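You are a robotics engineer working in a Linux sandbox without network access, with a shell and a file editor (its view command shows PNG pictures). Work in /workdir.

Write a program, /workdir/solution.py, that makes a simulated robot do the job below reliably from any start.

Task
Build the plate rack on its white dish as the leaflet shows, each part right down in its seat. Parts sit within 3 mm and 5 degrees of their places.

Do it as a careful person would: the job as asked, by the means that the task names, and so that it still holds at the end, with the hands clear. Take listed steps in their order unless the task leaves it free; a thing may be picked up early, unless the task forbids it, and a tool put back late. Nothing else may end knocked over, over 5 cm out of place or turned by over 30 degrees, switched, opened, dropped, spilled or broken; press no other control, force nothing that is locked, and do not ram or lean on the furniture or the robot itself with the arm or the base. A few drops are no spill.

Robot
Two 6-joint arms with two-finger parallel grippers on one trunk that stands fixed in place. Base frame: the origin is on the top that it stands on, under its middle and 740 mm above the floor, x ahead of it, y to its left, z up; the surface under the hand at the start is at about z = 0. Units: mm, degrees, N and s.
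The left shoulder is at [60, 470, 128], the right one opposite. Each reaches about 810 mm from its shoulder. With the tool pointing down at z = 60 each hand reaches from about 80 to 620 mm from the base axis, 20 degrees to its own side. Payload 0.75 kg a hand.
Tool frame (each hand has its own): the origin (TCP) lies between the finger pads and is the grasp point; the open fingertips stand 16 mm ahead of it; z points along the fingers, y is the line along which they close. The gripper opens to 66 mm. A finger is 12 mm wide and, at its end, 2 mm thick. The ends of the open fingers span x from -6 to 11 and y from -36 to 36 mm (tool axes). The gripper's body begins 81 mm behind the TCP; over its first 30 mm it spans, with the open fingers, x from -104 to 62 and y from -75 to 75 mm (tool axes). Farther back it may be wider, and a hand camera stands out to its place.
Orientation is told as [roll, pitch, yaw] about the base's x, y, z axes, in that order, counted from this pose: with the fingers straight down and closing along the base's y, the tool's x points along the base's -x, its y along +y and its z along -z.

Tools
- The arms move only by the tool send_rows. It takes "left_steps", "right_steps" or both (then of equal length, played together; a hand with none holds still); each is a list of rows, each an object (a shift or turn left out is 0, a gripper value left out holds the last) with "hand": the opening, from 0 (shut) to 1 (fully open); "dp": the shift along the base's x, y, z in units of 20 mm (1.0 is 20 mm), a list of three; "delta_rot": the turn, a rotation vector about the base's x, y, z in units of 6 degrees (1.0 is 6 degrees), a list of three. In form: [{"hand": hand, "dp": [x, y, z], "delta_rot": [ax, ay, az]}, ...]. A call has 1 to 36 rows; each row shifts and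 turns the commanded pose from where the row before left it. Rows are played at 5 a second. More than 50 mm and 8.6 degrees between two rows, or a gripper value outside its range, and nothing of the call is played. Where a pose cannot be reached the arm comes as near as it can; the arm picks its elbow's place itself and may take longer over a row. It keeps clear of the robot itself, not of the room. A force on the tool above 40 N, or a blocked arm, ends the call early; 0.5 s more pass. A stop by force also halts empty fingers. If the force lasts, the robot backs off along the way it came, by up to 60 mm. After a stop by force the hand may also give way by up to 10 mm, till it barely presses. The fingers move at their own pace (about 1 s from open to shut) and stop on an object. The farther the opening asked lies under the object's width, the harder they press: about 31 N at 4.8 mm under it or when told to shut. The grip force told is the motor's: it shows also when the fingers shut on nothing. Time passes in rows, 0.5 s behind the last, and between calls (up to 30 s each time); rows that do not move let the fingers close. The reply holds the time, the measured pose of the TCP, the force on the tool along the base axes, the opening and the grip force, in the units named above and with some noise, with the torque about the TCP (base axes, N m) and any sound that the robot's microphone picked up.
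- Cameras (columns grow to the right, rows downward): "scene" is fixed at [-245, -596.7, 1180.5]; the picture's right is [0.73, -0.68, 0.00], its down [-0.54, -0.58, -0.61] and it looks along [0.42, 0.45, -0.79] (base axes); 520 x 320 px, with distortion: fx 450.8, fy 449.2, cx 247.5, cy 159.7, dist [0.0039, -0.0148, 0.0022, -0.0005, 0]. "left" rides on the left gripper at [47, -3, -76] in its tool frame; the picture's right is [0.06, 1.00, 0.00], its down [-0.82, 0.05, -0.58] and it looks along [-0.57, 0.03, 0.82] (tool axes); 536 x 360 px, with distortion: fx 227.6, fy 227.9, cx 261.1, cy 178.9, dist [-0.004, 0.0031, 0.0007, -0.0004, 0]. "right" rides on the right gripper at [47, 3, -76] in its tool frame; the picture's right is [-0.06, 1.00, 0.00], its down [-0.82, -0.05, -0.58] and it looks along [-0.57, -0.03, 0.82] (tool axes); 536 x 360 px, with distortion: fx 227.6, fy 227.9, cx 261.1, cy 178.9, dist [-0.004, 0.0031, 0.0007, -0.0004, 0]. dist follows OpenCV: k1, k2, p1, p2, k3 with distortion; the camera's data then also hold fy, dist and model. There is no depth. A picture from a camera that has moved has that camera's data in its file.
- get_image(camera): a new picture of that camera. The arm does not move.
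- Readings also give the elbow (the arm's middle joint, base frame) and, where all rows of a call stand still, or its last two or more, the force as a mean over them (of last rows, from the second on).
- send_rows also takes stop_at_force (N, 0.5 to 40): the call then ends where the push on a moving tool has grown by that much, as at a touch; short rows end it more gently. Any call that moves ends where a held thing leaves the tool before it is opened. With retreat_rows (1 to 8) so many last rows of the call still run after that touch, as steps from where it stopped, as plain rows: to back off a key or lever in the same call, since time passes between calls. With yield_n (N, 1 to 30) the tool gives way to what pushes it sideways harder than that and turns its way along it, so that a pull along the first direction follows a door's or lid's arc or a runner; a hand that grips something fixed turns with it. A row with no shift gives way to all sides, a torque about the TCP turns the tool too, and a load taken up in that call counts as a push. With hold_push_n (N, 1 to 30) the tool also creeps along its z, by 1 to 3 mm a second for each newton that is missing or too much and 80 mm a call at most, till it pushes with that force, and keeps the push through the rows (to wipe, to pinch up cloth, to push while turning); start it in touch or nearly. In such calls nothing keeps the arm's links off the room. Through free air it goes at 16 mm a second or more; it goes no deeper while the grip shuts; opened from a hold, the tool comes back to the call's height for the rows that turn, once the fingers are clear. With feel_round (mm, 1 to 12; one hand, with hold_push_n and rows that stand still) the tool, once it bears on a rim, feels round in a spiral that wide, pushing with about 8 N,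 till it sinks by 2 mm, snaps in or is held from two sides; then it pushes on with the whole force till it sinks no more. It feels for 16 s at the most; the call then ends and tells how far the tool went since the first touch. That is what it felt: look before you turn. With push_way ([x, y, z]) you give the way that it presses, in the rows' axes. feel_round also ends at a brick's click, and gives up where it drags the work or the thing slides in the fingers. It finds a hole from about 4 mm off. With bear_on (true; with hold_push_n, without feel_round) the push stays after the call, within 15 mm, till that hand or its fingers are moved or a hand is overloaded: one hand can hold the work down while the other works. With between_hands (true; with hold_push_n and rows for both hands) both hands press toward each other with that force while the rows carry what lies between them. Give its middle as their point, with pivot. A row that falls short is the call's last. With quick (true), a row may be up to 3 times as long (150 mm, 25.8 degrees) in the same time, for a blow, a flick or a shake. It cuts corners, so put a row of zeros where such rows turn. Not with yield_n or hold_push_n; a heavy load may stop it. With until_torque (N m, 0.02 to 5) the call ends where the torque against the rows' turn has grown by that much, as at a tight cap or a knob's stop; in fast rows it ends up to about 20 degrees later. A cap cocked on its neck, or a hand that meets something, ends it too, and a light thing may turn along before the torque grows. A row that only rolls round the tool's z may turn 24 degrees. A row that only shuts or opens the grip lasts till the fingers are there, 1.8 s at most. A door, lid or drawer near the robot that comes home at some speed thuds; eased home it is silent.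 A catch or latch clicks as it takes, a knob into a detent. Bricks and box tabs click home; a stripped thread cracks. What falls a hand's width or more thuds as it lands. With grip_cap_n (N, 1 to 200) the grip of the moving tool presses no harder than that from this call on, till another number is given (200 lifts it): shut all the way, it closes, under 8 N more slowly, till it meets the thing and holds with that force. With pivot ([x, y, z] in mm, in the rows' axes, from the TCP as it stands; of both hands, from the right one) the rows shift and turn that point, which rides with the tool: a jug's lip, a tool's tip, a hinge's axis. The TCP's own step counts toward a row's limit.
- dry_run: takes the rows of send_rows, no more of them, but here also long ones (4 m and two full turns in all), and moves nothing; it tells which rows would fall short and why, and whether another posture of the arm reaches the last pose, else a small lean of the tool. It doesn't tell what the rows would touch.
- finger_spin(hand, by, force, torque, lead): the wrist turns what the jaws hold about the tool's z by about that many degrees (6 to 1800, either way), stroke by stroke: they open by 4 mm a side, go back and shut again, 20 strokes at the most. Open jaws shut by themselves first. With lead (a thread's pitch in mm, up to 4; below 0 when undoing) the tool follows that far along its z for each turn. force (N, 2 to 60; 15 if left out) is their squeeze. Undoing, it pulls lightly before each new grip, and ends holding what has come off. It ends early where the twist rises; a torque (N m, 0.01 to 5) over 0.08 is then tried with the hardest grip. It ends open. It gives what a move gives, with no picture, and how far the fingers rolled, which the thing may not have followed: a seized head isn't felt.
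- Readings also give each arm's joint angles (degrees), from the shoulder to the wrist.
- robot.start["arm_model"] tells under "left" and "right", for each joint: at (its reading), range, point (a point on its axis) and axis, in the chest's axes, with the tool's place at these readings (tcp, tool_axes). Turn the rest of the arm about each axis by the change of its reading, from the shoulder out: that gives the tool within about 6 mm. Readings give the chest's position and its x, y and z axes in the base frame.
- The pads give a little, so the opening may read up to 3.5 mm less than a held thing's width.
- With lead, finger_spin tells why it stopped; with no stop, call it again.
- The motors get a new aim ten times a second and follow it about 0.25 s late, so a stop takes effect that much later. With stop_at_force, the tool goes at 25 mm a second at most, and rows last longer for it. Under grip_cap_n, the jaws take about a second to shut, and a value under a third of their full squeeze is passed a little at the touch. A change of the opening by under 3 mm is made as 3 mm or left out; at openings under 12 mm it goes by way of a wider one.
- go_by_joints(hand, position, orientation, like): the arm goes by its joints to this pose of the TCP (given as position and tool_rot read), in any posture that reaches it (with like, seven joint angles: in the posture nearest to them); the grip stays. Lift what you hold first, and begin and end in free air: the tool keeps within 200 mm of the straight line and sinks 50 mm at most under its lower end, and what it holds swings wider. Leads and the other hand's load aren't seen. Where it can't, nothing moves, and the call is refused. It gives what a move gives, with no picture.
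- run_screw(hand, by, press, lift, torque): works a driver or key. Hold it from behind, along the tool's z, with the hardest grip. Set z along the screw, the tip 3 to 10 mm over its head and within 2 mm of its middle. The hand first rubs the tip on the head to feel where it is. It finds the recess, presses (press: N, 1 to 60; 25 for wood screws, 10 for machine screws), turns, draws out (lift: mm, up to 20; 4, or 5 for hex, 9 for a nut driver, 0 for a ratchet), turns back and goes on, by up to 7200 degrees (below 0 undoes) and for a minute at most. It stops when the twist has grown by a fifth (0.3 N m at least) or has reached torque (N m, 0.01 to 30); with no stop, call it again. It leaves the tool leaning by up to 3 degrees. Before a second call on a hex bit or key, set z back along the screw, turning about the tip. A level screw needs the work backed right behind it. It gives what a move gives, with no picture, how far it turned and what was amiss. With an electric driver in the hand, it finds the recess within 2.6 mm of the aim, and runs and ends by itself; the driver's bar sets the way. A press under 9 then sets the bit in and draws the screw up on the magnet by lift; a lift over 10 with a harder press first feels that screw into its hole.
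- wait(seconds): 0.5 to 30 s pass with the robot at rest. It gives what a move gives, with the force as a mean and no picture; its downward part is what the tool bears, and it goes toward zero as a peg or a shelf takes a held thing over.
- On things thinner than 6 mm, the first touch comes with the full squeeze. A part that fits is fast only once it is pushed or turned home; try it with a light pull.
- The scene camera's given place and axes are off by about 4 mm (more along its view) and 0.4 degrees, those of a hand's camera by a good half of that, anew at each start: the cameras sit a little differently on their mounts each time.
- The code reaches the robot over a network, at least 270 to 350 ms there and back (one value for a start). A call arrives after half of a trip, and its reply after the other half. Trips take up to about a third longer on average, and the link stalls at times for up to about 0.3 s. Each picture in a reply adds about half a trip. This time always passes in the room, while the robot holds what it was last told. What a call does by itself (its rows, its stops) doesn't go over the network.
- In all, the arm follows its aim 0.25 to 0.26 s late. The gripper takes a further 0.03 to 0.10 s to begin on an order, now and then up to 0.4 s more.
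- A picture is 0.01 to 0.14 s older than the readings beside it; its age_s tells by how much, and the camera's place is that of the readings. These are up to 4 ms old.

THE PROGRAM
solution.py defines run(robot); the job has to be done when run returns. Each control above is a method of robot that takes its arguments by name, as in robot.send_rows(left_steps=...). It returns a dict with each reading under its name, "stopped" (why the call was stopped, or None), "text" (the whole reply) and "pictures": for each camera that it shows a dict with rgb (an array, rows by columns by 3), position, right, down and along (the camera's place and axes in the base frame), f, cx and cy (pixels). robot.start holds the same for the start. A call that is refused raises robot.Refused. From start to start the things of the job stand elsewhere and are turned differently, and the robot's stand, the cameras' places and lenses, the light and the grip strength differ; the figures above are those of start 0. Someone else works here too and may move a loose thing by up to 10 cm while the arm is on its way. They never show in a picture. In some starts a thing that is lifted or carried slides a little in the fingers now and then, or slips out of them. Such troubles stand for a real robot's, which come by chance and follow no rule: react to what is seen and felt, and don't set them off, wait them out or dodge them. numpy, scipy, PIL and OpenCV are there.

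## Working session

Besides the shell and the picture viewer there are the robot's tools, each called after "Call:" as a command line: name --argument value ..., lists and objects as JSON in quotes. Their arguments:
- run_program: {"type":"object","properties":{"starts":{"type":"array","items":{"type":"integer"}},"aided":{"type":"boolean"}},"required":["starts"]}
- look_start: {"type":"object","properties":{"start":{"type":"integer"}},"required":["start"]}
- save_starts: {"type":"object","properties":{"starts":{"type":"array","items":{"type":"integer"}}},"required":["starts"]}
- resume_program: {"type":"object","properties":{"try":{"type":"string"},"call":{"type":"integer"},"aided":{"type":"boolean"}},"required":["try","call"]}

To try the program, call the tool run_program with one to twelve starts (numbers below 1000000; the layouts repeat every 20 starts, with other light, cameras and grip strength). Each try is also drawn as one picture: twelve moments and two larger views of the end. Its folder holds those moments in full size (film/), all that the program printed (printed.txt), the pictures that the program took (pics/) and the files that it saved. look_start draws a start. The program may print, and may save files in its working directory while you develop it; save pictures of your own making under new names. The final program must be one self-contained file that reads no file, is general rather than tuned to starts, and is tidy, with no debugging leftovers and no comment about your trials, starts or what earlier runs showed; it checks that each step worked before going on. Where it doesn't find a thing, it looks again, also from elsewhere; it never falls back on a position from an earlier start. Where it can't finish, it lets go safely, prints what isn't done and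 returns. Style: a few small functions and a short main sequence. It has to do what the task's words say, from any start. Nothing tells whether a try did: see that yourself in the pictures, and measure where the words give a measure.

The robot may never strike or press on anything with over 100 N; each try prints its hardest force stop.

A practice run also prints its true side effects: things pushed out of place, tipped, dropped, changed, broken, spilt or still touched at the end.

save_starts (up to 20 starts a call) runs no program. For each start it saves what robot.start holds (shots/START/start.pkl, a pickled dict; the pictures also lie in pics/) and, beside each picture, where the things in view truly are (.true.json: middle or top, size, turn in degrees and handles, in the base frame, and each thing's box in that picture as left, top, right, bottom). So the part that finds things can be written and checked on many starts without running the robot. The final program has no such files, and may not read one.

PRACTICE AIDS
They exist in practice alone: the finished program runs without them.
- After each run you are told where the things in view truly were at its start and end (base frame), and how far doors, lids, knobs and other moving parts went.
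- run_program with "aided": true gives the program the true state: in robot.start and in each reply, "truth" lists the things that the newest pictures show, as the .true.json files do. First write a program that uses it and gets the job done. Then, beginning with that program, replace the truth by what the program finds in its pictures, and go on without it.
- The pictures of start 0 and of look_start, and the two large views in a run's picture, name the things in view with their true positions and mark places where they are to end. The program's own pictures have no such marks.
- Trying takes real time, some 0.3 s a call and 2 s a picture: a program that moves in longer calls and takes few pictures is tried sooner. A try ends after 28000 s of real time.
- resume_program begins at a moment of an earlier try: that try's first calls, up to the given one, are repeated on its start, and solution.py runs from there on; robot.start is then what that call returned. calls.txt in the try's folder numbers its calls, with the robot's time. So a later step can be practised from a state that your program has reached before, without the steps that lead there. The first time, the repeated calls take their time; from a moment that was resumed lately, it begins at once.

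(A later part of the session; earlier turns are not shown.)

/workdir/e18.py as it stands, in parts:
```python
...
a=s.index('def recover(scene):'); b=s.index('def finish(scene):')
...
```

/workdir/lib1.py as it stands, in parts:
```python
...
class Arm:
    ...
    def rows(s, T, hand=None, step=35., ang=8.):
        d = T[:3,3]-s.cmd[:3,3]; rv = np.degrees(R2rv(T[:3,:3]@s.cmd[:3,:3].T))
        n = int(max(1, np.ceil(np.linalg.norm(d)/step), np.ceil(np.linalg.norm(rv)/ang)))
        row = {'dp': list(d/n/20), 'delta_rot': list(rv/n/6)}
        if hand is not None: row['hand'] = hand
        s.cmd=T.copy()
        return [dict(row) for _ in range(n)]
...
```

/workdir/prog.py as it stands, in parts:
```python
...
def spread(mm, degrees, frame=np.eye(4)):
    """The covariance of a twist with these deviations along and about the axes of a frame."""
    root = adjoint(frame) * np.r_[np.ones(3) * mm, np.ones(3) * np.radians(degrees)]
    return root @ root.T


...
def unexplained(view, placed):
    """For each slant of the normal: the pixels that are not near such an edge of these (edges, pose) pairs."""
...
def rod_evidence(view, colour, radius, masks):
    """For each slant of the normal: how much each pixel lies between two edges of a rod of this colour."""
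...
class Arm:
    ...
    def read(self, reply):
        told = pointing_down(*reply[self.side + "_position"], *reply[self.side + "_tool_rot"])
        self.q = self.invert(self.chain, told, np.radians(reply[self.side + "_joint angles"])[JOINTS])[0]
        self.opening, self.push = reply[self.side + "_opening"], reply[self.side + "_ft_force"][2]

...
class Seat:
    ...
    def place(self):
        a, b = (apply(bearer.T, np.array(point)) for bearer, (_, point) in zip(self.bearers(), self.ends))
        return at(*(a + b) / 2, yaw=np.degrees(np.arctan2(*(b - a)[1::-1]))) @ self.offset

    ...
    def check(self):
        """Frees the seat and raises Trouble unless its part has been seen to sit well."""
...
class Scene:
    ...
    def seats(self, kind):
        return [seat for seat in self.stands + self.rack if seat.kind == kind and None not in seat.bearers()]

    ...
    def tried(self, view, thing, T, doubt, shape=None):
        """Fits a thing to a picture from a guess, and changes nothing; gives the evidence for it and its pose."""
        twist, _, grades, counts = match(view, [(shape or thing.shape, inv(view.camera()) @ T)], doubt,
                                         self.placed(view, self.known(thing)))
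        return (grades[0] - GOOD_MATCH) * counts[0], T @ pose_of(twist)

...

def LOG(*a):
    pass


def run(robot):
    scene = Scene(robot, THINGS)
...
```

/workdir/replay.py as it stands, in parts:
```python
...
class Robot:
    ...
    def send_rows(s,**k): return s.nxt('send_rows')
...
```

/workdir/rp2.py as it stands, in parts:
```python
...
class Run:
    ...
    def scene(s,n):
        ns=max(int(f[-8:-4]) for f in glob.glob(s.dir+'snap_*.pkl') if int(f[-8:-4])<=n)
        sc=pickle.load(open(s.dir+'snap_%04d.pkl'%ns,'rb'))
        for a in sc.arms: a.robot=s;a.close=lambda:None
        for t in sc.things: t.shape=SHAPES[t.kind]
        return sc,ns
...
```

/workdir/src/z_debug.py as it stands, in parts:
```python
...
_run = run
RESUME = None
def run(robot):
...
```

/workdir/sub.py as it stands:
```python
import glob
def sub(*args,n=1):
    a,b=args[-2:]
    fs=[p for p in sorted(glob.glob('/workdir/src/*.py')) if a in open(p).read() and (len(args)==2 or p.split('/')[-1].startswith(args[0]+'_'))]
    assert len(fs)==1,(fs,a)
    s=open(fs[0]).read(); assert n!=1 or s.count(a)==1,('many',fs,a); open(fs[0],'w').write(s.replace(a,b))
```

```bash
cd /workdir; export OMP_NUM_THREADS=1; cat > e21.py <<'EOF'
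from sub import sub
sub('b', '''"cup": [(0, 0), (90, 0), (180, 0), (0, 90)], "peg": [(0, 0), (90, 0)], "hoop": [(90, 0)], "divider": [(90, 0), (0, 90)]}''',
 '''"cup": [(0, 0), (90, 0), (180, 0), (0, 90)], "peg": [(0, 0), (90, 0)], "hoop": [(90, 0)],
        "divider": [(90, 0), (0, 90)]}''')
sub('e', '''            sights.append((view, free * rod_evidence(view, int(rods[:, 12].max()), rods[0, 13], unexplained(view, placed))))''',
 '''            evidence = rod_evidence(view, int(rods[:, 12].max()), rods[0, 13], unexplained(view, placed))
            sights.append((view, free * evidence))''')
sub('e', '''                merit += sum(self.tried(other, thing, T, spread(4, 1.5), shape)[0] for other in views if other is not view)''',
 '''                merit += sum(self.tried(other, thing, T, spread(4, 1.5), shape)[0]
                             for other in views if other is not view)''')
sub('f', '''    places = [T for T in [thing.T] + [seat.place() for seat in scene.seats(thing.kind) if not seat.part] if T[2, 3] > -20]
''', '''    places = [thing.T] + [seat.place() for seat in scene.seats(thing.kind) if not seat.part]
    places = [T for T in places if T[2, 3] > -20]
''')
sub('d', '''        for first in range(0, len(rows), 36):
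            reply = self.robot.send_rows(**{self.side + "_steps": rows[first:first + 36]}, **options)''',
 '''        for done in range(0, len(rows), 36):
            reply = self.robot.send_rows(**{self.side + "_steps": rows[done:done + 36]}, **options)''')
sub('g', '''    if seat in scene.rack:
        seat.check()
''', '''    if seat in scene.rack:
        seat.check()
        print(f"A {part.kind} is set.")
''')
EOF
python e21.py
cat > build.py <<'EOF'
import glob,sys,re
parts=sorted(glob.glob('/workdir/src/[a-y]*_*.py'))
s=''.join(open(p).read() for p in parts).rstrip()+'\n'
open('/workdir/prog.py','w').write(s)
if len(sys.argv)>1:
    if sys.argv[1]=='debug': s+='\n\n'+open('/workdir/src/z_debug.py').read()
    else:
        s=s.replace('def LOG(*a):\n    pass\n\n\n','')
        s=re.sub(r'(?m)^ +LOG\(.*\n','',s)
        assert 'LOG' not in s
    if len(sys.argv)>2: s=s.replace('RESUME = None','RESUME = %r'%('/workdir/runs/%s/snap_%04d.pkl'%(sys.argv[2],int(sys.argv[3]))))
    open('/workdir/solution.py','w').write(s)
print(len(s.splitlines()),'lines')
EOF
python build.py final; awk 'length>120{print FNR": "length}' solution.py
python - <<'EOF'
import ast,re,collections
s=open('/workdir/solution.py').read(); t=ast.parse(s)
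names=[]
for n in ast.walk(t):
    if isinstance(n,(ast.FunctionDef,ast.ClassDef)): names.append(n.name)
for n in t.body:
    if isinstance(n,ast.Assign):
        for x in ast.walk(n):
            if isinstance(x,ast.Name) and isinstance(x.ctx,ast.Store): names.append(x.id)
    if isinstance(n,(ast.Import,ast.ImportFrom)): names+= [a.asname or a.name for a in n.names]
for k in set(names):
    if len(re.findall(r'\b'+k+r'\b',s))<2: print('unused',k)
for f in ast.walk(t):
    if isinstance(f,ast.FunctionDef):
        st={x.id for x in ast.walk(f) if isinstance(x,ast.Name) and isinstance(x.ctx,ast.Store)}|{a.arg for a in f.args.args}
        ld={x.id for x in ast.walk(f) if isinstance(x,ast.Name) and isinstance(x.ctx,ast.Load)}
        if st-ld-{'_','self'}: print(f.name,st-ld-{'_','self'})
at=collections.Counter(x.attr for x in ast.walk(t) if isinstance(x,ast.Attribute) and isinstance(x.ctx,ast.Load))
print({x.attr for x in ast.walk(t) if isinstance(x,ast.Attribute) and isinstance(x.ctx,ast.Store) and not at[x.attr]})
print(sorted(((f.end_lineno-f.lineno+1,f.name) for f in ast.walk(t) if isinstance(f,ast.FunctionDef)),reverse=True)[:6])
import solution; print('imports ok')
EOF
grep -n -B3 "^# -----" solution.py | head -70; grep -n "#" solution.py | grep -v "# ---"
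```

```text
1830 lines
set()
[(27, 'match'), (24, 'coloured_poses'), (22, 'insert'), (20, 'single_edges'), (20, 'detect'), (20, 'carry_out')]
imports ok
30-    return entry[0]
31-
32-
33:# ---------------------------------------------------------------- poses
--
99-    return vectors / (np.linalg.norm(vectors, axis=-1, keepdims=True) + 1e-12)
100-
101-
102:# ---------------------------------------------------------------- shapes
--
282-    return distances(points, tool, opening, held).min()
283-
284-
285:# ---------------------------------------------------------------- pictures
--
572-    return best
573-
574-
575:# ---------------------------------------------------------------- rods that lie anyhow
--
657-    return [(scores[k], poses[k]) for k in best_apart(middles, scores, 15, 6)]
658-
659-
660:# ---------------------------------------------------------------- arms
--
868-        self.send([{"hand": 0.0}] * 3)
869-
870-
871:# ---------------------------------------------------------------- seats and grips
--
988-}
989-
990-
991:# ---------------------------------------------------------------- the furniture, in the board's frame
--
1018-FURNITURE = np.vstack([GROUND, LEAFLET])
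1019-
1020-
1021:# ---------------------------------------------------------------- what is known of the scene
--
1270-            self.put_in(part, part.seat)
1271-
1272-
1273:# ---------------------------------------------------------------- moving about and looking
--
1435-            raise Trouble(f"the {part.kind} is not seen where it should be")
1436-
1437-
1438:# ---------------------------------------------------------------- choosing a move
--
1534-    raise Trouble(f"no arm can bring a {seat.kind} to its seat")
1535-
1536-
1537:# ---------------------------------------------------------------- taking and setting parts
--
1752-        part.T = OUT_OF_THE_WAY @ part.T if fell else part.T
1753-
1754-
1755:# ---------------------------------------------------------------- the job
665:WALLS, JOINT_RADIUS = np.array([720, 570]), 58  # the x of the back wall and the y of the left one
1542:SWAY = (1.6, 2.0, 0.8) * np.sin(2 * np.pi * np.arange(1, 37)[:, None] / (18, 12, 14.4))  # x, y, yaw in degrees
1543:RAIL_LEAD = 1.6  # a held rail ends up this much farther from the arm's shoulder than it is aimed
```

Call:
run_program --starts '[161,163,164,166,169,173,175,176,177,178,179,234]'

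```text
start 161: the program ran to its end; ended at 2623 s after 885 calls; force stops 2, the hardest at 40 N; side effects: none; picture: runs/030_start161/film.png
truly, at the start (base frame, mm): cross bar middle [402.0, 363.0, 36.0], turned -89.0 degrees; cross bar middle [476.0, 314.0, 36.0], turned -90.0 degrees; long rail middle [446.0, -1.0, 34.0], turned -90.0 degrees; long rail middle [492.0, -1.0, 34.0], turned -90.0 degrees; plate hoop middle [291.0, 404.0, 69.0], turned -90.0 degrees; plate hoop middle [291.0, 368.0, 69.0], turned -90.0 degrees; plate hoop middle [291.0, 332.0, 69.0], turned -90.0 degrees; plate hoop middle [291.0, 296.0, 69.0], turned -90.0 degrees; plate hoop middle [291.0, 260.0, 69.0], turned -90.0 degrees; plate hoop middle [291.0, 224.0, 69.0], turned -90.0 degrees; glass peg middle [451.0, -239.0, 75.0], turned -90.0 degrees; glass peg middle [451.0, -287.0, 75.0], turned -90.0 degrees; glass peg middle [451.0, -335.0, 75.0], turned -90.0 degrees; glass peg middle [451.0, -383.0, 75.0], turned -90.0 degrees; cutlery cup middle [254.0, -263.0, 59.0], turned -131.0 degrees; cup divider middle [299.0, -366.0, 66.0], turned -90.0 degrees
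truly, at the end (base frame, mm): cross bar middle [305.0, 138.0, 42.0], turned 0.0 degrees; cross bar middle [305.0, -61.0, 42.0], turned 0.0 degrees; long rail middle [260.0, 38.0, 56.0], turned -90.0 degrees; long rail middle [350.0, 39.0, 56.0], turned -90.0 degrees; plate hoop middle [305.0, 114.0, 103.0], turned 90.0 degrees; plate hoop middle [304.0, 54.0, 103.0], turned -90.0 degrees; plate hoop middle [305.0, -6.0, 103.0], turned -90.0 degrees; plate hoop middle [304.0, -36.0, 103.0], turned -90.0 degrees; plate hoop middle [305.0, 24.0, 103.0], turned -90.0 degrees; plate hoop middle [305.0, 84.0, 103.0], turned -90.0 degrees; glass peg middle [226.0, -61.0, 97.0], turned -13.0 degrees; glass peg middle [385.0, -61.0, 97.0], turned -79.0 degrees; glass peg middle [225.0, 138.0, 97.0], turned -5.0 degrees; glass peg middle [385.0, 139.0, 97.0], turned 13.0 degrees; cutlery cup middle [153.0, -258.0, 39.0], turned 0.0 degrees; cup divider middle [300.0, -366.0, 66.0], turned -90.0 degrees
A bar is set.
Setback: the left arm was stopped: stopped in row 5 (left hand): the force on the tool passed its limit at 40 N (the readings are from after the stop); the commanded pose is now the measured one.
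Setback: the fingers shut to 35.3 mm on the bar.
A bar is set.
Setback: the right arm was stopped: stopped in row 12 (right hand): the held thing left the tool; the commanded pose is now the measured one.
A rail is set.
A rail is set.
A hoop is set.
A hoop is set.
A hoop is set.
A hoop is set.
A hoop is set.
A hoop is set.
A peg is set.
A peg is set.
A peg is set.
A peg is set.
A peg is set.
A peg is set.
Setback: the right arm was stopped: stopped in row 9 (right hand): the held thing left the tool; the commanded pose is now the measured one.
Setback: no arm can bring a cup to its seat.
Setback: no arm can bring a cup to its seat.
Setback: no arm can bring a cup to its seat.
Setback: no arm can bring a cup to its seat.
Setback: no arm can bring a cup to its seat.
Setback: no arm can bring a cup to its seat.
Setback: no arm can bring a cup to its seat.
Setback: no arm can bring a cup to its seat.
Giving up: a cup could not be set.
Not in its seat: cup, divider.

start 163: the program ran to its end; ended at 1627 s after 680 calls; force stops 0; side effects: none; picture: runs/030_start163/film.png
truly, at the start (base frame, mm): cross bar middle [421.0, 314.0, 36.0], turned -90.0 degrees; cross bar middle [476.0, 314.0, 36.0], turned -90.0 degrees; long rail middle [446.0, -1.0, 34.0], turned -90.0 degrees; long rail middle [492.0, -1.0, 34.0], turned -90.0 degrees; plate hoop middle [291.0, 404.0, 69.0], turned -90.0 degrees; plate hoop middle [291.0, 368.0, 69.0], turned -90.0 degrees; plate hoop middle [291.0, 332.0, 69.0], turned -90.0 degrees; plate hoop middle [291.0, 296.0, 69.0], turned -90.0 degrees; plate hoop middle [291.0, 260.0, 69.0], turned -90.0 degrees; plate hoop middle [291.0, 224.0, 69.0], turned -90.0 degrees; glass peg middle [451.0, -239.0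, 75.0], turned -90.0 degrees; glass peg middle [451.0, -287.0, 75.0], turned -90.0 degrees; glass peg middle [451.0, -335.0, 75.0], turned -90.0 degrees; glass peg middle [451.0, -383.0, 75.0], turned -90.0 degrees; cutlery cup middle [259.0, -250.0, 59.0], turned 112.0 degrees; cup divider middle [299.0, -366.0, 66.0], turned -90.0 degrees
truly, at the end (base frame, mm): cross bar middle [305.0, 138.0, 42.0], turned 0.0 degrees; cross bar middle [305.0, -62.0, 42.0], turned 0.0 degrees; long rail middle [260.0, 38.0, 56.0], turned -90.0 degrees; long rail middle [350.0, 38.0, 56.0], turned -90.0 degrees; plate hoop middle [305.0, 113.0, 103.0], turned 90.0 degrees; plate hoop middle [305.0, 23.0, 103.0], turned -90.0 degrees; plate hoop middle [304.0, -37.0, 103.0], turned -90.0 degrees; plate hoop middle [305.0, -7.0, 103.0], turned -89.0 degrees; plate hoop middle [304.0, 53.0, 103.0], turned -90.0 degrees; plate hoop middle [305.0, 83.0, 103.0], turned -90.0 degrees; glass peg middle [225.0, -62.0, 97.0], turned -47.0 degrees; glass peg middle [385.0, -62.0, 97.0], turned -89.0 degrees; glass peg middle [225.0, 138.0, 97.0], turned -47.0 degrees; glass peg middle [385.0, 138.0, 97.0], turned -7.0 degrees; cutlery cup middle [305.0, -134.0, 65.0], turned 90.0 degrees; cup divider middle [305.0, -134.0, 76.0], turned -90.0 degrees
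A bar is set.
Setback: the left arm was stopped: stopped in row 10 (left hand): the held thing left the tool; the commanded pose is now the measured one.
A bar is set.
A rail is set.
A rail is set.
A hoop is set.
A hoop is set.
Setback: the left arm was stopped: stopped in row 7 (left hand): the held thing left the tool; the commanded pose is now the measured one.
A hoop is set.
A hoop is set.
A hoop is set.
A hoop is set.
A peg is set.
A peg is set.
A peg is set.
A peg is set.
A peg is set.
A peg is set.
A cup is set.
A divider is set.
The rack is built.

start 164: the program ran to its end; ended at 1699 s after 760 calls; force stops 0; side effects: none; picture: runs/030_start164/film.png
truly, at the start (base frame, mm): cross bar middle [399.0, 292.0, 36.0], turned 81.0 degrees; cross bar middle [492.0, 407.0, 36.0], turned -78.0 degrees; long rail middle [446.0, -1.0, 34.0], turned -90.0 degrees; long rail middle [492.0, -1.0, 34.0], turned -90.0 degrees; plate hoop middle [291.0, 404.0, 69.0], turned -90.0 degrees; plate hoop middle [291.0, 368.0, 69.0], turned -90.0 degrees; plate hoop middle [291.0, 332.0, 69.0], turned -90.0 degrees; plate hoop middle [291.0, 296.0, 69.0], turned -90.0 degrees; plate hoop middle [291.0, 260.0, 69.0], turned -90.0 degrees; plate hoop middle [291.0, 224.0, 69.0], turned -90.0 degrees; glass peg middle [451.0, -239.0, 75.0], turned -90.0 degrees; glass peg middle [451.0, -287.0, 75.0], turned -90.0 degrees; glass peg middle [451.0, -335.0, 75.0], turned -90.0 degrees; glass peg middle [451.0, -383.0, 75.0], turned -90.0 degrees; cutlery cup middle [211.0, -357.0, 59.0], turned -101.0 degrees; cup divider middle [299.0, -366.0, 66.0], turned -90.0 degrees
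truly, at the end (base frame, mm): cross bar middle [305.0, 140.0, 42.0], turned -180.0 degrees; cross bar middle [305.0, -60.0, 42.0], turned -180.0 degrees; long rail middle [260.0, 40.0, 56.0], turned -90.0 degrees; long rail middle [350.0, 40.0, 56.0], turned -90.0 degrees; plate hoop middle [305.0, 115.0, 103.0], turned 91.0 degrees; plate hoop middle [305.0, 58.0, 103.0], turned -90.0 degrees; plate hoop middle [305.0, -35.0, 103.0], turned -89.0 degrees; plate hoop middle [305.0, -4.0, 103.0], turned -90.0 degrees; plate hoop middle [305.0, 25.0, 103.0], turned -90.0 degrees; plate hoop middle [305.0, 85.0, 103.0], turned -90.0 degrees; glass peg middle [225.0, -60.0, 97.0], turned -91.0 degrees; glass peg middle [385.0, -60.0, 97.0], turned -45.0 degrees; glass peg middle [226.0, 140.0, 97.0], turned -44.0 degrees; glass peg middle [385.0, 140.0, 97.0], turned -46.0 degrees; cutlery cup middle [306.0, -133.0, 65.0], turned -90.0 degrees; cup divider middle [306.0, -132.0, 76.0], turned -90.0 degrees
A bar is set.
A bar is set.
A rail is set.
A rail is set.
A hoop is set.
A hoop is set.
A hoop is set.
Setback: the hoop is 1.3 mm and 2.0 degrees off its seat.
Setback: the hoop is 1.8 mm and 2.9 degrees off its seat.
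Setback: the hoop is 2.8 mm and 3.0 degrees off its seat.
Setback: the hoop is 2.7 mm and 2.9 degrees off its seat.
A hoop is set.
A hoop is set.
A hoop is set.
Setback: the hoop is 2.2 mm and 1.9 degrees off its seat.
Setback: the hoop is 2.9 mm and 3.5 degrees off its seat.
A hoop is set.
A hoop is set.
A peg is set.
A peg is set.
A peg is set.
A peg is set.
A peg is set.
A peg is set.
Setback: the hoop is 3.6 mm and 4.0 degrees off its seat.
A hoop is set.
A cup is set.
A divider is set.
The rack is built.

start 166: the program ran to its end; ended at 1451 s after 650 calls; force stops 0; side effects: none; picture: runs/030_start166/film.png
truly, at the start (base frame, mm): cross bar middle [397.0, 334.0, 36.0], turned 112.0 degrees; cross bar middle [476.0, 314.0, 36.0], turned -90.0 degrees; long rail middle [446.0, -1.0, 34.0], turned -90.0 degrees; long rail middle [492.0, -1.0, 34.0], turned -90.0 degrees; plate hoop middle [291.0, 404.0, 69.0], turned -90.0 degrees; plate hoop middle [291.0, 368.0, 69.0], turned -90.0 degrees; plate hoop middle [291.0, 332.0, 69.0], turned -90.0 degrees; plate hoop middle [291.0, 296.0, 69.0], turned -90.0 degrees; plate hoop middle [291.0, 260.0, 69.0], turned -90.0 degrees; plate hoop middle [291.0, 224.0, 69.0], turned -90.0 degrees; glass peg middle [451.0, -239.0, 75.0], turned -90.0 degrees; glass peg middle [451.0, -287.0, 75.0], turned -90.0 degrees; glass peg middle [451.0, -335.0, 75.0], turned -90.0 degrees; glass peg middle [451.0, -383.0, 75.0], turned -90.0 degrees; cutlery cup middle [205.0, -267.0, 59.0], turned -114.0 degrees; cup divider middle [299.0, -366.0, 66.0], turned -90.0 degrees
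truly, at the end (base frame, mm): cross bar middle [305.0, 139.0, 42.0], turned 0.0 degrees; cross bar middle [305.0, -61.0, 42.0], turned 0.0 degrees; long rail middle [260.0, 39.0, 56.0], turned -90.0 degrees; long rail middle [350.0, 39.0, 56.0], turned -90.0 degrees; plate hoop middle [305.0, 114.0, 103.0], turned 90.0 degrees; plate hoop middle [305.0, -5.0, 103.0], turned -90.0 degrees; plate hoop middle [305.0, -36.0, 103.0], turned -90.0 degrees; plate hoop middle [305.0, 24.0, 103.0], turned -90.0 degrees; plate hoop middle [305.0, 54.0, 103.0], turned -90.0 degrees; plate hoop middle [305.0, 84.0, 103.0], turned -90.0 degrees; glass peg middle [225.0, -61.0, 97.0], turned -45.0 degrees; glass peg middle [386.0, -60.0, 97.0], turned -91.0 degrees; glass peg middle [225.0, 138.0, 97.0], turned -1.0 degrees; glass peg middle [386.0, 139.0, 97.0], turned 0.0 degrees; cutlery cup middle [305.0, -133.0, 65.0], turned -90.0 degrees; cup divider middle [305.0, -133.0, 76.0], turned -90.0 degrees
A bar is set.
A bar is set.
A rail is set.
A rail is set.
A hoop is set.
Setback: the hoop is 3.0 mm and 3.1 degrees off its seat.
A hoop is set.
A hoop is set.
A hoop is set.
Setback: the hoop is 1.6 mm and 2.1 degrees off its seat.
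A hoop is set.
A hoop is set.
A peg is set.
A peg is set.
A peg is set.
A peg is set.
A peg is set.
A peg is set.
A cup is set.
A divider is set.
The rack is built.

start 169: the program ran to its end; ended at 1392 s after 626 calls; force stops 0; side effects: none; picture: runs/030_start169/film.png
truly, at the start (base frame, mm): cross bar middle [416.0, 292.0, 36.0], turned -107.0 degrees; cross bar middle [476.0, 314.0, 36.0], turned -90.0 degrees; long rail middle [446.0, -1.0, 34.0], turned -90.0 degrees; long rail middle [492.0, -1.0, 34.0], turned -90.0 degrees; plate hoop middle [291.0, 404.0, 69.0], turned -90.0 degrees; plate hoop middle [291.0, 368.0, 69.0], turned -90.0 degrees; plate hoop middle [291.0, 332.0, 69.0], turned -90.0 degrees; plate hoop middle [291.0, 296.0, 69.0], turned -90.0 degrees; plate hoop middle [291.0, 260.0, 69.0], turned -90.0 degrees; plate hoop middle [291.0, 224.0, 69.0], turned -90.0 degrees; glass peg middle [451.0, -239.0, 75.0], turned -90.0 degrees; glass peg middle [451.0, -287.0, 75.0], turned -90.0 degrees; glass peg middle [451.0, -335.0, 75.0], turned -90.0 degrees; glass peg middle [451.0, -383.0, 75.0], turned -90.0 degrees; cutlery cup middle [211.0, -290.0, 59.0], turned 102.0 degrees; cup divider middle [299.0, -366.0, 66.0], turned -90.0 degrees
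truly, at the end (base frame, mm): cross bar middle [305.0, -61.0, 42.0], turned 0.0 degrees; cross bar middle [306.0, 139.0, 42.0], turned 0.0 degrees; long rail middle [261.0, 39.0, 56.0], turned -90.0 degrees; long rail middle [350.0, 39.0, 56.0], turned -90.0 degrees; plate hoop middle [306.0, 115.0, 103.0], turned 90.0 degrees; plate hoop middle [305.0, 25.0, 103.0], turned -90.0 degrees; plate hoop middle [306.0, -36.0, 103.0], turned -90.0 degrees; plate hoop middle [306.0, -6.0, 103.0], turned -90.0 degrees; plate hoop middle [305.0, 55.0, 103.0], turned -90.0 degrees; plate hoop middle [305.0, 84.0, 103.0], turned -90.0 degrees; glass peg middle [225.0, -60.0, 97.0], turned -90.0 degrees; glass peg middle [385.0, -61.0, 97.0], turned -90.0 degrees; glass peg middle [226.0, 139.0, 97.0], turned -40.0 degrees; glass peg middle [386.0, 139.0, 97.0], turned -45.0 degrees; cutlery cup middle [306.0, -133.0, 65.0], turned 90.0 degrees; cup divider middle [306.0, -133.0, 76.0], turned -90.0 degrees
A bar is set.
A bar is set.
A rail is set.
A rail is set.
A hoop is set.
A hoop is set.
A hoop is set.
A hoop is set.
A hoop is set.
A hoop is set.
A peg is set.
A peg is set.
A peg is set.
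A peg is set.
A peg is set.
A peg is set.
A cup is set.
A divider is set.
The rack is built.

start 173: the program ran to its end; ended at 1383 s after 611 calls; force stops 0; side effects: none; picture: runs/030_start173/film.png
truly, at the start (base frame, mm): cross bar middle [390.0, 307.0, 36.0], turned -76.0 degrees; cross bar middle [500.0, 262.0, 36.0], turned -87.0 degrees; long rail middle [446.0, -1.0, 34.0], turned -90.0 degrees; long rail middle [492.0, -1.0, 34.0], turned -90.0 degrees; plate hoop middle [291.0, 404.0, 69.0], turned -90.0 degrees; plate hoop middle [291.0, 368.0, 69.0], turned -90.0 degrees; plate hoop middle [291.0, 332.0, 69.0], turned -90.0 degrees; plate hoop middle [291.0, 296.0, 69.0], turned -90.0 degrees; plate hoop middle [291.0, 260.0, 69.0], turned -90.0 degrees; plate hoop middle [291.0, 224.0, 69.0], turned -90.0 degrees; glass peg middle [451.0, -239.0, 75.0], turned -90.0 degrees; glass peg middle [451.0, -287.0, 75.0], turned -90.0 degrees; glass peg middle [451.0, -335.0, 75.0], turned -90.0 degrees; glass peg middle [451.0, -383.0, 75.0], turned -90.0 degrees; cutlery cup middle [230.0, -279.0, 59.0], turned -9.0 degrees; cup divider middle [299.0, -366.0, 66.0], turned -90.0 degrees
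truly, at the end (base frame, mm): cross bar middle [306.0, 139.0, 42.0], turned 180.0 degrees; cross bar middle [306.0, -61.0, 42.0], turned 0.0 degrees; long rail middle [261.0, 39.0, 56.0], turned -90.0 degrees; long rail middle [351.0, 39.0, 56.0], turned -90.0 degrees; plate hoop middle [306.0, 114.0, 103.0], turned 90.0 degrees; plate hoop middle [306.0, -6.0, 103.0], turned -90.0 degrees; plate hoop middle [306.0, -36.0, 103.0], turned -90.0 degrees; plate hoop middle [306.0, 24.0, 103.0], turned -90.0 degrees; plate hoop middle [306.0, 54.0, 103.0], turned -90.0 degrees; plate hoop middle [306.0, 84.0, 103.0], turned -90.0 degrees; glass peg middle [226.0, -61.0, 97.0], turned -90.0 degrees; glass peg middle [386.0, -61.0, 97.0], turned -90.0 degrees; glass peg middle [227.0, 139.0, 97.0], turned -86.0 degrees; glass peg middle [386.0, 139.0, 97.0], turned -41.0 degrees; cutlery cup middle [307.0, -133.0, 65.0], turned -90.0 degrees; cup divider middle [307.0, -132.0, 76.0], turned -90.0 degrees
A bar is set.
A bar is set.
A rail is set.
A rail is set.
A hoop is set.
A hoop is set.
A hoop is set.
A hoop is set.
A hoop is set.
A hoop is set.
A peg is set.
A peg is set.
A peg is set.
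A peg is set.
A peg is set.
A peg is set.
A cup is set.
A divider is set.
The rack is built.

start 175: the program ran to its end; ended at 1563 s after 679 calls; force stops 0; side effects: none; picture: runs/030_start175/film.png
truly, at the start (base frame, mm): cross bar middle [421.0, 314.0, 36.0], turned -90.0 degrees; cross bar middle [476.0, 314.0, 36.0], turned -90.0 degrees; long rail middle [446.0, -1.0, 34.0], turned -90.0 degrees; long rail middle [492.0, -1.0, 34.0], turned -90.0 degrees; plate hoop middle [291.0, 404.0, 69.0], turned -90.0 degrees; plate hoop middle [291.0, 368.0, 69.0], turned -90.0 degrees; plate hoop middle [291.0, 332.0, 69.0], turned -90.0 degrees; plate hoop middle [291.0, 296.0, 69.0], turned -90.0 degrees; plate hoop middle [291.0, 260.0, 69.0], turned -90.0 degrees; plate hoop middle [291.0, 224.0, 69.0], turned -90.0 degrees; glass peg middle [451.0, -239.0, 75.0], turned -90.0 degrees; glass peg middle [451.0, -287.0, 75.0], turned -90.0 degrees; glass peg middle [451.0, -335.0, 75.0], turned -90.0 degrees; glass peg middle [451.0, -383.0, 75.0], turned -90.0 degrees; cutlery cup middle [258.0, -222.0, 59.0], turned -90.0 degrees; cup divider middle [299.0, -366.0, 66.0], turned -90.0 degrees
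truly, at the end (base frame, mm): cross bar middle [305.0, 139.0, 42.0], turned 0.0 degrees; cross bar middle [306.0, -61.0, 42.0], turned 0.0 degrees; long rail middle [260.0, 39.0, 56.0], turned -90.0 degrees; long rail middle [350.0, 39.0, 56.0], turned -90.0 degrees; plate hoop middle [305.0, 114.0, 103.0], turned 90.0 degrees; plate hoop middle [305.0, -6.0, 103.0], turned -89.0 degrees; plate hoop middle [306.0, -36.0, 103.0], turned -90.0 degrees; plate hoop middle [305.0, 24.0, 103.0], turned -90.0 degrees; plate hoop middle [305.0, 54.0, 103.0], turned -90.0 degrees; plate hoop middle [305.0, 84.0, 103.0], turned -90.0 degrees; glass peg middle [225.0, -61.0, 97.0], turned -89.0 degrees; glass peg middle [386.0, -61.0, 97.0], turned -90.0 degrees; glass peg middle [225.0, 139.0, 97.0], turned -44.0 degrees; glass peg middle [385.0, 138.0, 97.0], turned -37.0 degrees; cutlery cup middle [305.0, -133.0, 65.0], turned -90.0 degrees; cup divider middle [305.0, -133.0, 76.0], turned -90.0 degrees
A bar is set.
A bar is set.
A rail is set.
A rail is set.
Setback: the hoop is 2.9 mm and 2.9 degrees off its seat.
A hoop is set.
A hoop is set.
Setback: the left arm was stopped: stopped in row 6 (left hand): the held thing left the tool; the commanded pose is now the measured one.
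A hoop is set.
A hoop is set.
A hoop is set.
A hoop is set.
A peg is set.
A peg is set.
A peg is set.
A peg is set.
A peg is set.
A peg is set.
A cup is set.
A divider is set.
The rack is built.

start 176: the program ran to its end; ended at 1388 s after 626 calls; force stops 0; side effects: none; picture: runs/030_start176/film.png
truly, at the start (base frame, mm): cross bar middle [426.0, 292.0, 36.0], turned 101.0 degrees; cross bar middle [476.0, 314.0, 36.0], turned -90.0 degrees; long rail middle [446.0, -1.0, 34.0], turned -90.0 degrees; long rail middle [492.0, -1.0, 34.0], turned -90.0 degrees; plate hoop middle [291.0, 404.0, 69.0], turned -90.0 degrees; plate hoop middle [291.0, 368.0, 69.0], turned -90.0 degrees; plate hoop middle [291.0, 332.0, 69.0], turned -90.0 degrees; plate hoop middle [291.0, 296.0, 69.0], turned -90.0 degrees; plate hoop middle [291.0, 260.0, 69.0], turned -90.0 degrees; plate hoop middle [291.0, 224.0, 69.0], turned -90.0 degrees; glass peg middle [451.0, -239.0, 75.0], turned -90.0 degrees; glass peg middle [451.0, -287.0, 75.0], turned -90.0 degrees; glass peg middle [451.0, -335.0, 75.0], turned -90.0 degrees; glass peg middle [451.0, -383.0, 75.0], turned -90.0 degrees; cutlery cup middle [203.0, -292.0, 59.0], turned 154.0 degrees; cup divider middle [299.0, -366.0, 66.0], turned -90.0 degrees
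truly, at the end (base frame, mm): cross bar middle [307.0, 140.0, 42.0], turned -180.0 degrees; cross bar middle [306.0, -60.0, 42.0], turned 0.0 degrees; long rail middle [261.0, 39.0, 56.0], turned -90.0 degrees; long rail middle [351.0, 40.0, 56.0], turned -90.0 degrees; plate hoop middle [307.0, 115.0, 103.0], turned 90.0 degrees; plate hoop middle [306.0, 55.0, 103.0], turned -89.0 degrees; plate hoop middle [306.0, -6.0, 103.0], turned -89.0 degrees; plate hoop middle [306.0, -35.0, 103.0], turned -89.0 degrees; plate hoop middle [306.0, 25.0, 103.0], turned -90.0 degrees; plate hoop middle [306.0, 85.0, 103.0], turned -90.0 degrees; glass peg middle [226.0, -60.0, 97.0], turned -93.0 degrees; glass peg middle [386.0, -60.0, 97.0], turned -46.0 degrees; glass peg middle [227.0, 140.0, 97.0], turned -35.0 degrees; glass peg middle [387.0, 140.0, 97.0], turned -46.0 degrees; cutlery cup middle [307.0, -132.0, 65.0], turned 90.0 degrees; cup divider middle [307.0, -131.0, 76.0], turned -90.0 degrees
A bar is set.
A bar is set.
A rail is set.
A rail is set.
A hoop is set.
A hoop is set.
A hoop is set.
A hoop is set.
A hoop is set.
A hoop is set.
A peg is set.
A peg is set.
A peg is set.
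A peg is set.
A peg is set.
A peg is set.
A cup is set.
A divider is set.
The rack is built.

start 177: the program ran to its end; ended at 1344 s after 607 calls; force stops 0; side effects: none; picture: runs/030_start177/film.png
truly, at the start (base frame, mm): cross bar middle [394.0, 362.0, 36.0], turned -90.0 degrees; cross bar middle [500.0, 340.0, 36.0], turned -99.0 degrees; long rail middle [446.0, -1.0, 34.0], turned -90.0 degrees; long rail middle [492.0, -1.0, 34.0], turned -90.0 degrees; plate hoop middle [291.0, 404.0, 69.0], turned -90.0 degrees; plate hoop middle [291.0, 368.0, 69.0], turned -90.0 degrees; plate hoop middle [291.0, 332.0, 69.0], turned -90.0 degrees; plate hoop middle [291.0, 296.0, 69.0], turned -90.0 degrees; plate hoop middle [291.0, 260.0, 69.0], turned -90.0 degrees; plate hoop middle [291.0, 224.0, 69.0], turned -90.0 degrees; glass peg middle [451.0, -239.0, 75.0], turned -90.0 degrees; glass peg middle [451.0, -287.0, 75.0], turned -90.0 degrees; glass peg middle [451.0, -335.0, 75.0], turned -90.0 degrees; glass peg middle [451.0, -383.0, 75.0], turned -90.0 degrees; cutlery cup middle [249.0, -267.0, 59.0], turned -124.0 degrees; cup divider middle [299.0, -366.0, 66.0], turned -90.0 degrees
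truly, at the end (base frame, mm): cross bar middle [306.0, 139.0, 42.0], turned 0.0 degrees; cross bar middle [307.0, -61.0, 42.0], turned -180.0 degrees; long rail middle [261.0, 39.0, 56.0], turned -90.0 degrees; long rail middle [351.0, 39.0, 56.0], turned -90.0 degrees; plate hoop middle [305.0, 114.0, 103.0], turned 90.0 degrees; plate hoop middle [306.0, 54.0, 103.0], turned -90.0 degrees; plate hoop middle [306.0, -36.0, 103.0], turned -90.0 degrees; plate hoop middle [306.0, -6.0, 103.0], turned -90.0 degrees; plate hoop middle [306.0, 25.0, 103.0], turned -90.0 degrees; plate hoop middle [305.0, 84.0, 103.0], turned -90.0 degrees; glass peg middle [227.0, -62.0, 97.0], turned -45.0 degrees; glass peg middle [387.0, -61.0, 97.0], turned -89.0 degrees; glass peg middle [225.0, 138.0, 97.0], turned -46.0 degrees; glass peg middle [385.0, 139.0, 97.0], turned 0.0 degrees; cutlery cup middle [307.0, -134.0, 65.0], turned -90.0 degrees; cup divider middle [307.0, -134.0, 76.0], turned -90.0 degrees
A bar is set.
A bar is set.
A rail is set.
A rail is set.
A hoop is set.
A hoop is set.
A hoop is set.
A hoop is set.
A hoop is set.
A hoop is set.
A peg is set.
A peg is set.
A peg is set.
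A peg is set.
A peg is set.
A peg is set.
A cup is set.
A divider is set.
The rack is built.

start 178: the program ran to its end; ended at 1730 s after 746 calls; force stops 0; side effects: none; picture: runs/030_start178/film.png
truly, at the start (base frame, mm): cross bar middle [415.0, 352.0, 36.0], turned 84.0 degrees; cross bar middle [499.0, 314.0, 36.0], turned -94.0 degrees; long rail middle [446.0, -1.0, 34.0], turned -90.0 degrees; long rail middle [492.0, -1.0, 34.0], turned -90.0 degrees; plate hoop middle [291.0, 404.0, 69.0], turned -90.0 degrees; plate hoop middle [291.0, 368.0, 69.0], turned -90.0 degrees; plate hoop middle [291.0, 332.0, 69.0], turned -90.0 degrees; plate hoop middle [291.0, 296.0, 69.0], turned -90.0 degrees; plate hoop middle [291.0, 260.0, 69.0], turned -90.0 degrees; plate hoop middle [291.0, 224.0, 69.0], turned -90.0 degrees; glass peg middle [451.0, -239.0, 75.0], turned -90.0 degrees; glass peg middle [451.0, -287.0, 75.0], turned -90.0 degrees; glass peg middle [451.0, -335.0, 75.0], turned -90.0 degrees; glass peg middle [451.0, -383.0, 75.0], turned -90.0 degrees; cutlery cup middle [376.0, -415.0, 59.0], turned 20.0 degrees; cup divider middle [299.0, -366.0, 66.0], turned -90.0 degrees
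truly, at the end (base frame, mm): cross bar middle [305.0, 139.0, 42.0], turned -180.0 degrees; cross bar middle [305.0, -61.0, 42.0], turned 0.0 degrees; long rail middle [260.0, 38.0, 56.0], turned -90.0 degrees; long rail middle [350.0, 39.0, 56.0], turned -90.0 degrees; plate hoop middle [304.0, 114.0, 103.0], turned 90.0 degrees; plate hoop middle [304.0, 23.0, 103.0], turned -90.0 degrees; plate hoop middle [304.0, -36.0, 103.0], turned -90.0 degrees; plate hoop middle [304.0, -6.0, 103.0], turned -90.0 degrees; plate hoop middle [304.0, 54.0, 103.0], turned -90.0 degrees; plate hoop middle [304.0, 83.0, 103.0], turned -89.0 degrees; glass peg middle [225.0, -61.0, 97.0], turned -89.0 degrees; glass peg middle [385.0, -61.0, 97.0], turned -45.0 degrees; glass peg middle [225.0, 138.0, 97.0], turned -53.0 degrees; cutlery cup middle [305.0, -133.0, 65.0], turned 90.0 degrees; cup divider middle [305.0, -134.0, 76.0], turned -90.0 degrees; coupling nut middle [251.0, -694.0, 31.0], turned -90.0 degrees
A bar is set.
A bar is set.
A rail is set.
A rail is set.
A hoop is set.
A hoop is set.
Setback: the left arm was stopped: stopped in row 2 (left hand): the held thing left the tool; the commanded pose is now the measured one.
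Setback: the hoop is 1.8 mm and 2.0 degrees off its seat.
A hoop is set.
A hoop is set.
A hoop is set.
A hoop is set.
A peg is set.
Setback: the peg is 3.0 mm and 3.5 degrees off its seat.
A peg is set.
A peg is set.
A peg is set.
A peg is set.
A peg is set.
A cup is set.
A divider is set.
The rack is built.

start 179: the program ran to its end; ended at 1438 s after 626 calls; force stops 0; side effects: none; picture: runs/030_start179/film.png
truly, at the start (base frame, mm): cross bar middle [421.0, 314.0, 36.0], turned -90.0 degrees; cross bar middle [476.0, 314.0, 36.0], turned -90.0 degrees; long rail middle [453.0, 65.0, 34.0], turned 88.0 degrees; long rail middle [492.0, -1.0, 34.0], turned -90.0 degrees; plate hoop middle [291.0, 404.0, 69.0], turned -90.0 degrees; plate hoop middle [291.0, 368.0, 69.0], turned -90.0 degrees; plate hoop middle [291.0, 332.0, 69.0], turned -90.0 degrees; plate hoop middle [291.0, 296.0, 69.0], turned -90.0 degrees; plate hoop middle [291.0, 260.0, 69.0], turned -90.0 degrees; plate hoop middle [291.0, 224.0, 69.0], turned -90.0 degrees; glass peg middle [451.0, -239.0, 75.0], turned -90.0 degrees; glass peg middle [451.0, -287.0, 75.0], turned -90.0 degrees; glass peg middle [451.0, -335.0, 75.0], turned -90.0 degrees; glass peg middle [451.0, -383.0, 75.0], turned -90.0 degrees; cutlery cup middle [211.0, -349.0, 59.0], turned -96.0 degrees; cup divider middle [299.0, -366.0, 66.0], turned -90.0 degrees
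truly, at the end (base frame, mm): cross bar middle [307.0, 140.0, 42.0], turned 0.0 degrees; cross bar middle [307.0, -60.0, 42.0], turned 0.0 degrees; long rail middle [351.0, 40.0, 56.0], turned 90.0 degrees; long rail middle [261.0, 40.0, 56.0], turned -90.0 degrees; plate hoop middle [306.0, 115.0, 103.0], turned 91.0 degrees; plate hoop middle [306.0, -5.0, 103.0], turned -89.0 degrees; plate hoop middle [306.0, -35.0, 103.0], turned -90.0 degrees; plate hoop middle [306.0, 26.0, 103.0], turned -90.0 degrees; plate hoop middle [306.0, 55.0, 103.0], turned -89.0 degrees; plate hoop middle [306.0, 85.0, 103.0], turned -89.0 degrees; glass peg middle [227.0, -60.0, 97.0], turned -45.0 degrees; glass peg middle [387.0, -60.0, 97.0], turned -90.0 degrees; glass peg middle [227.0, 140.0, 97.0], turned -57.0 degrees; glass peg middle [387.0, 140.0, 97.0], turned 1.0 degrees; cutlery cup middle [307.0, -132.0, 65.0], turned -90.0 degrees; cup divider middle [307.0, -133.0, 76.0], turned -90.0 degrees
A bar is set.
A bar is set.
A rail is set.
A rail is set.
A hoop is set.
A hoop is set.
A hoop is set.
A hoop is set.
A hoop is set.
A hoop is set.
A peg is set.
A peg is set.
A peg is set.
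Setback: the peg is 3.4 mm and 3.9 degrees off its seat.
A peg is set.
A peg is set.
A peg is set.
A cup is set.
A divider is set.
The rack is built.

start 234: the program ran to its end; ended at 1659 s after 703 calls; force stops 0; side effects: none; picture: runs/030_start234/film.png
truly, at the start (base frame, mm): cross bar middle [437.0, 312.0, 36.0], turned -90.0 degrees; cross bar middle [545.0, 378.0, 9.0], turned -87.0 degrees; long rail middle [446.0, -1.0, 34.0], turned -90.0 degrees; long rail middle [492.0, -1.0, 34.0], turned -90.0 degrees; plate hoop middle [291.0, 404.0, 69.0], turned -90.0 degrees; plate hoop middle [291.0, 368.0, 69.0], turned -90.0 degrees; plate hoop middle [291.0, 332.0, 69.0], turned -90.0 degrees; plate hoop middle [291.0, 296.0, 69.0], turned -90.0 degrees; plate hoop middle [291.0, 260.0, 69.0], turned -90.0 degrees; plate hoop middle [291.0, 224.0, 69.0], turned -90.0 degrees; glass peg middle [451.0, -239.0, 75.0], turned -90.0 degrees; glass peg middle [451.0, -287.0, 75.0], turned -90.0 degrees; glass peg middle [451.0, -335.0, 75.0], turned -90.0 degrees; glass peg middle [451.0, -383.0, 75.0], turned -90.0 degrees; cutlery cup middle [201.0, -333.0, 59.0], turned -54.0 degrees; cup divider middle [299.0, -366.0, 66.0], turned -90.0 degrees
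truly, at the end (base frame, mm): cross bar middle [305.0, -61.0, 42.0], turned 0.0 degrees; cross bar middle [305.0, 139.0, 42.0], turned 0.0 degrees; long rail middle [260.0, 39.0, 56.0], turned -90.0 degrees; long rail middle [350.0, 39.0, 56.0], turned -90.0 degrees; plate hoop middle [304.0, 115.0, 103.0], turned 90.0 degrees; plate hoop middle [304.0, 24.0, 103.0], turned -90.0 degrees; plate hoop middle [305.0, -36.0, 103.0], turned -90.0 degrees; plate hoop middle [304.0, -6.0, 103.0], turned -89.0 degrees; plate hoop middle [304.0, 55.0, 103.0], turned -90.0 degrees; plate hoop middle [304.0, 84.0, 103.0], turned -90.0 degrees; glass peg middle [225.0, -61.0, 97.0], turned -45.0 degrees; glass peg middle [385.0, -61.0, 97.0], turned -91.0 degrees; glass peg middle [225.0, 139.0, 97.0], turned 1.0 degrees; glass peg middle [385.0, 139.0, 97.0], turned -3.0 degrees; cutlery cup middle [305.0, -133.0, 65.0], turned -90.0 degrees; cup divider middle [305.0, -133.0, 76.0], turned -90.0 degrees
A bar is set.
A bar is set.
A rail is set.
A rail is set.
A hoop is set.
A hoop is set.
A hoop is set.
Setback: the hoop is 2.8 mm and 2.5 degrees off its seat.
A hoop is set.
Setback: the hoop is 2.0 mm and 1.9 degrees off its seat.
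A hoop is set.
A hoop is set.
A peg is set.
A peg is set.
A peg is set.
A peg is set.
A peg is set.
A peg is set.
A cup is set.
A divider is set.
The rack is built.
```

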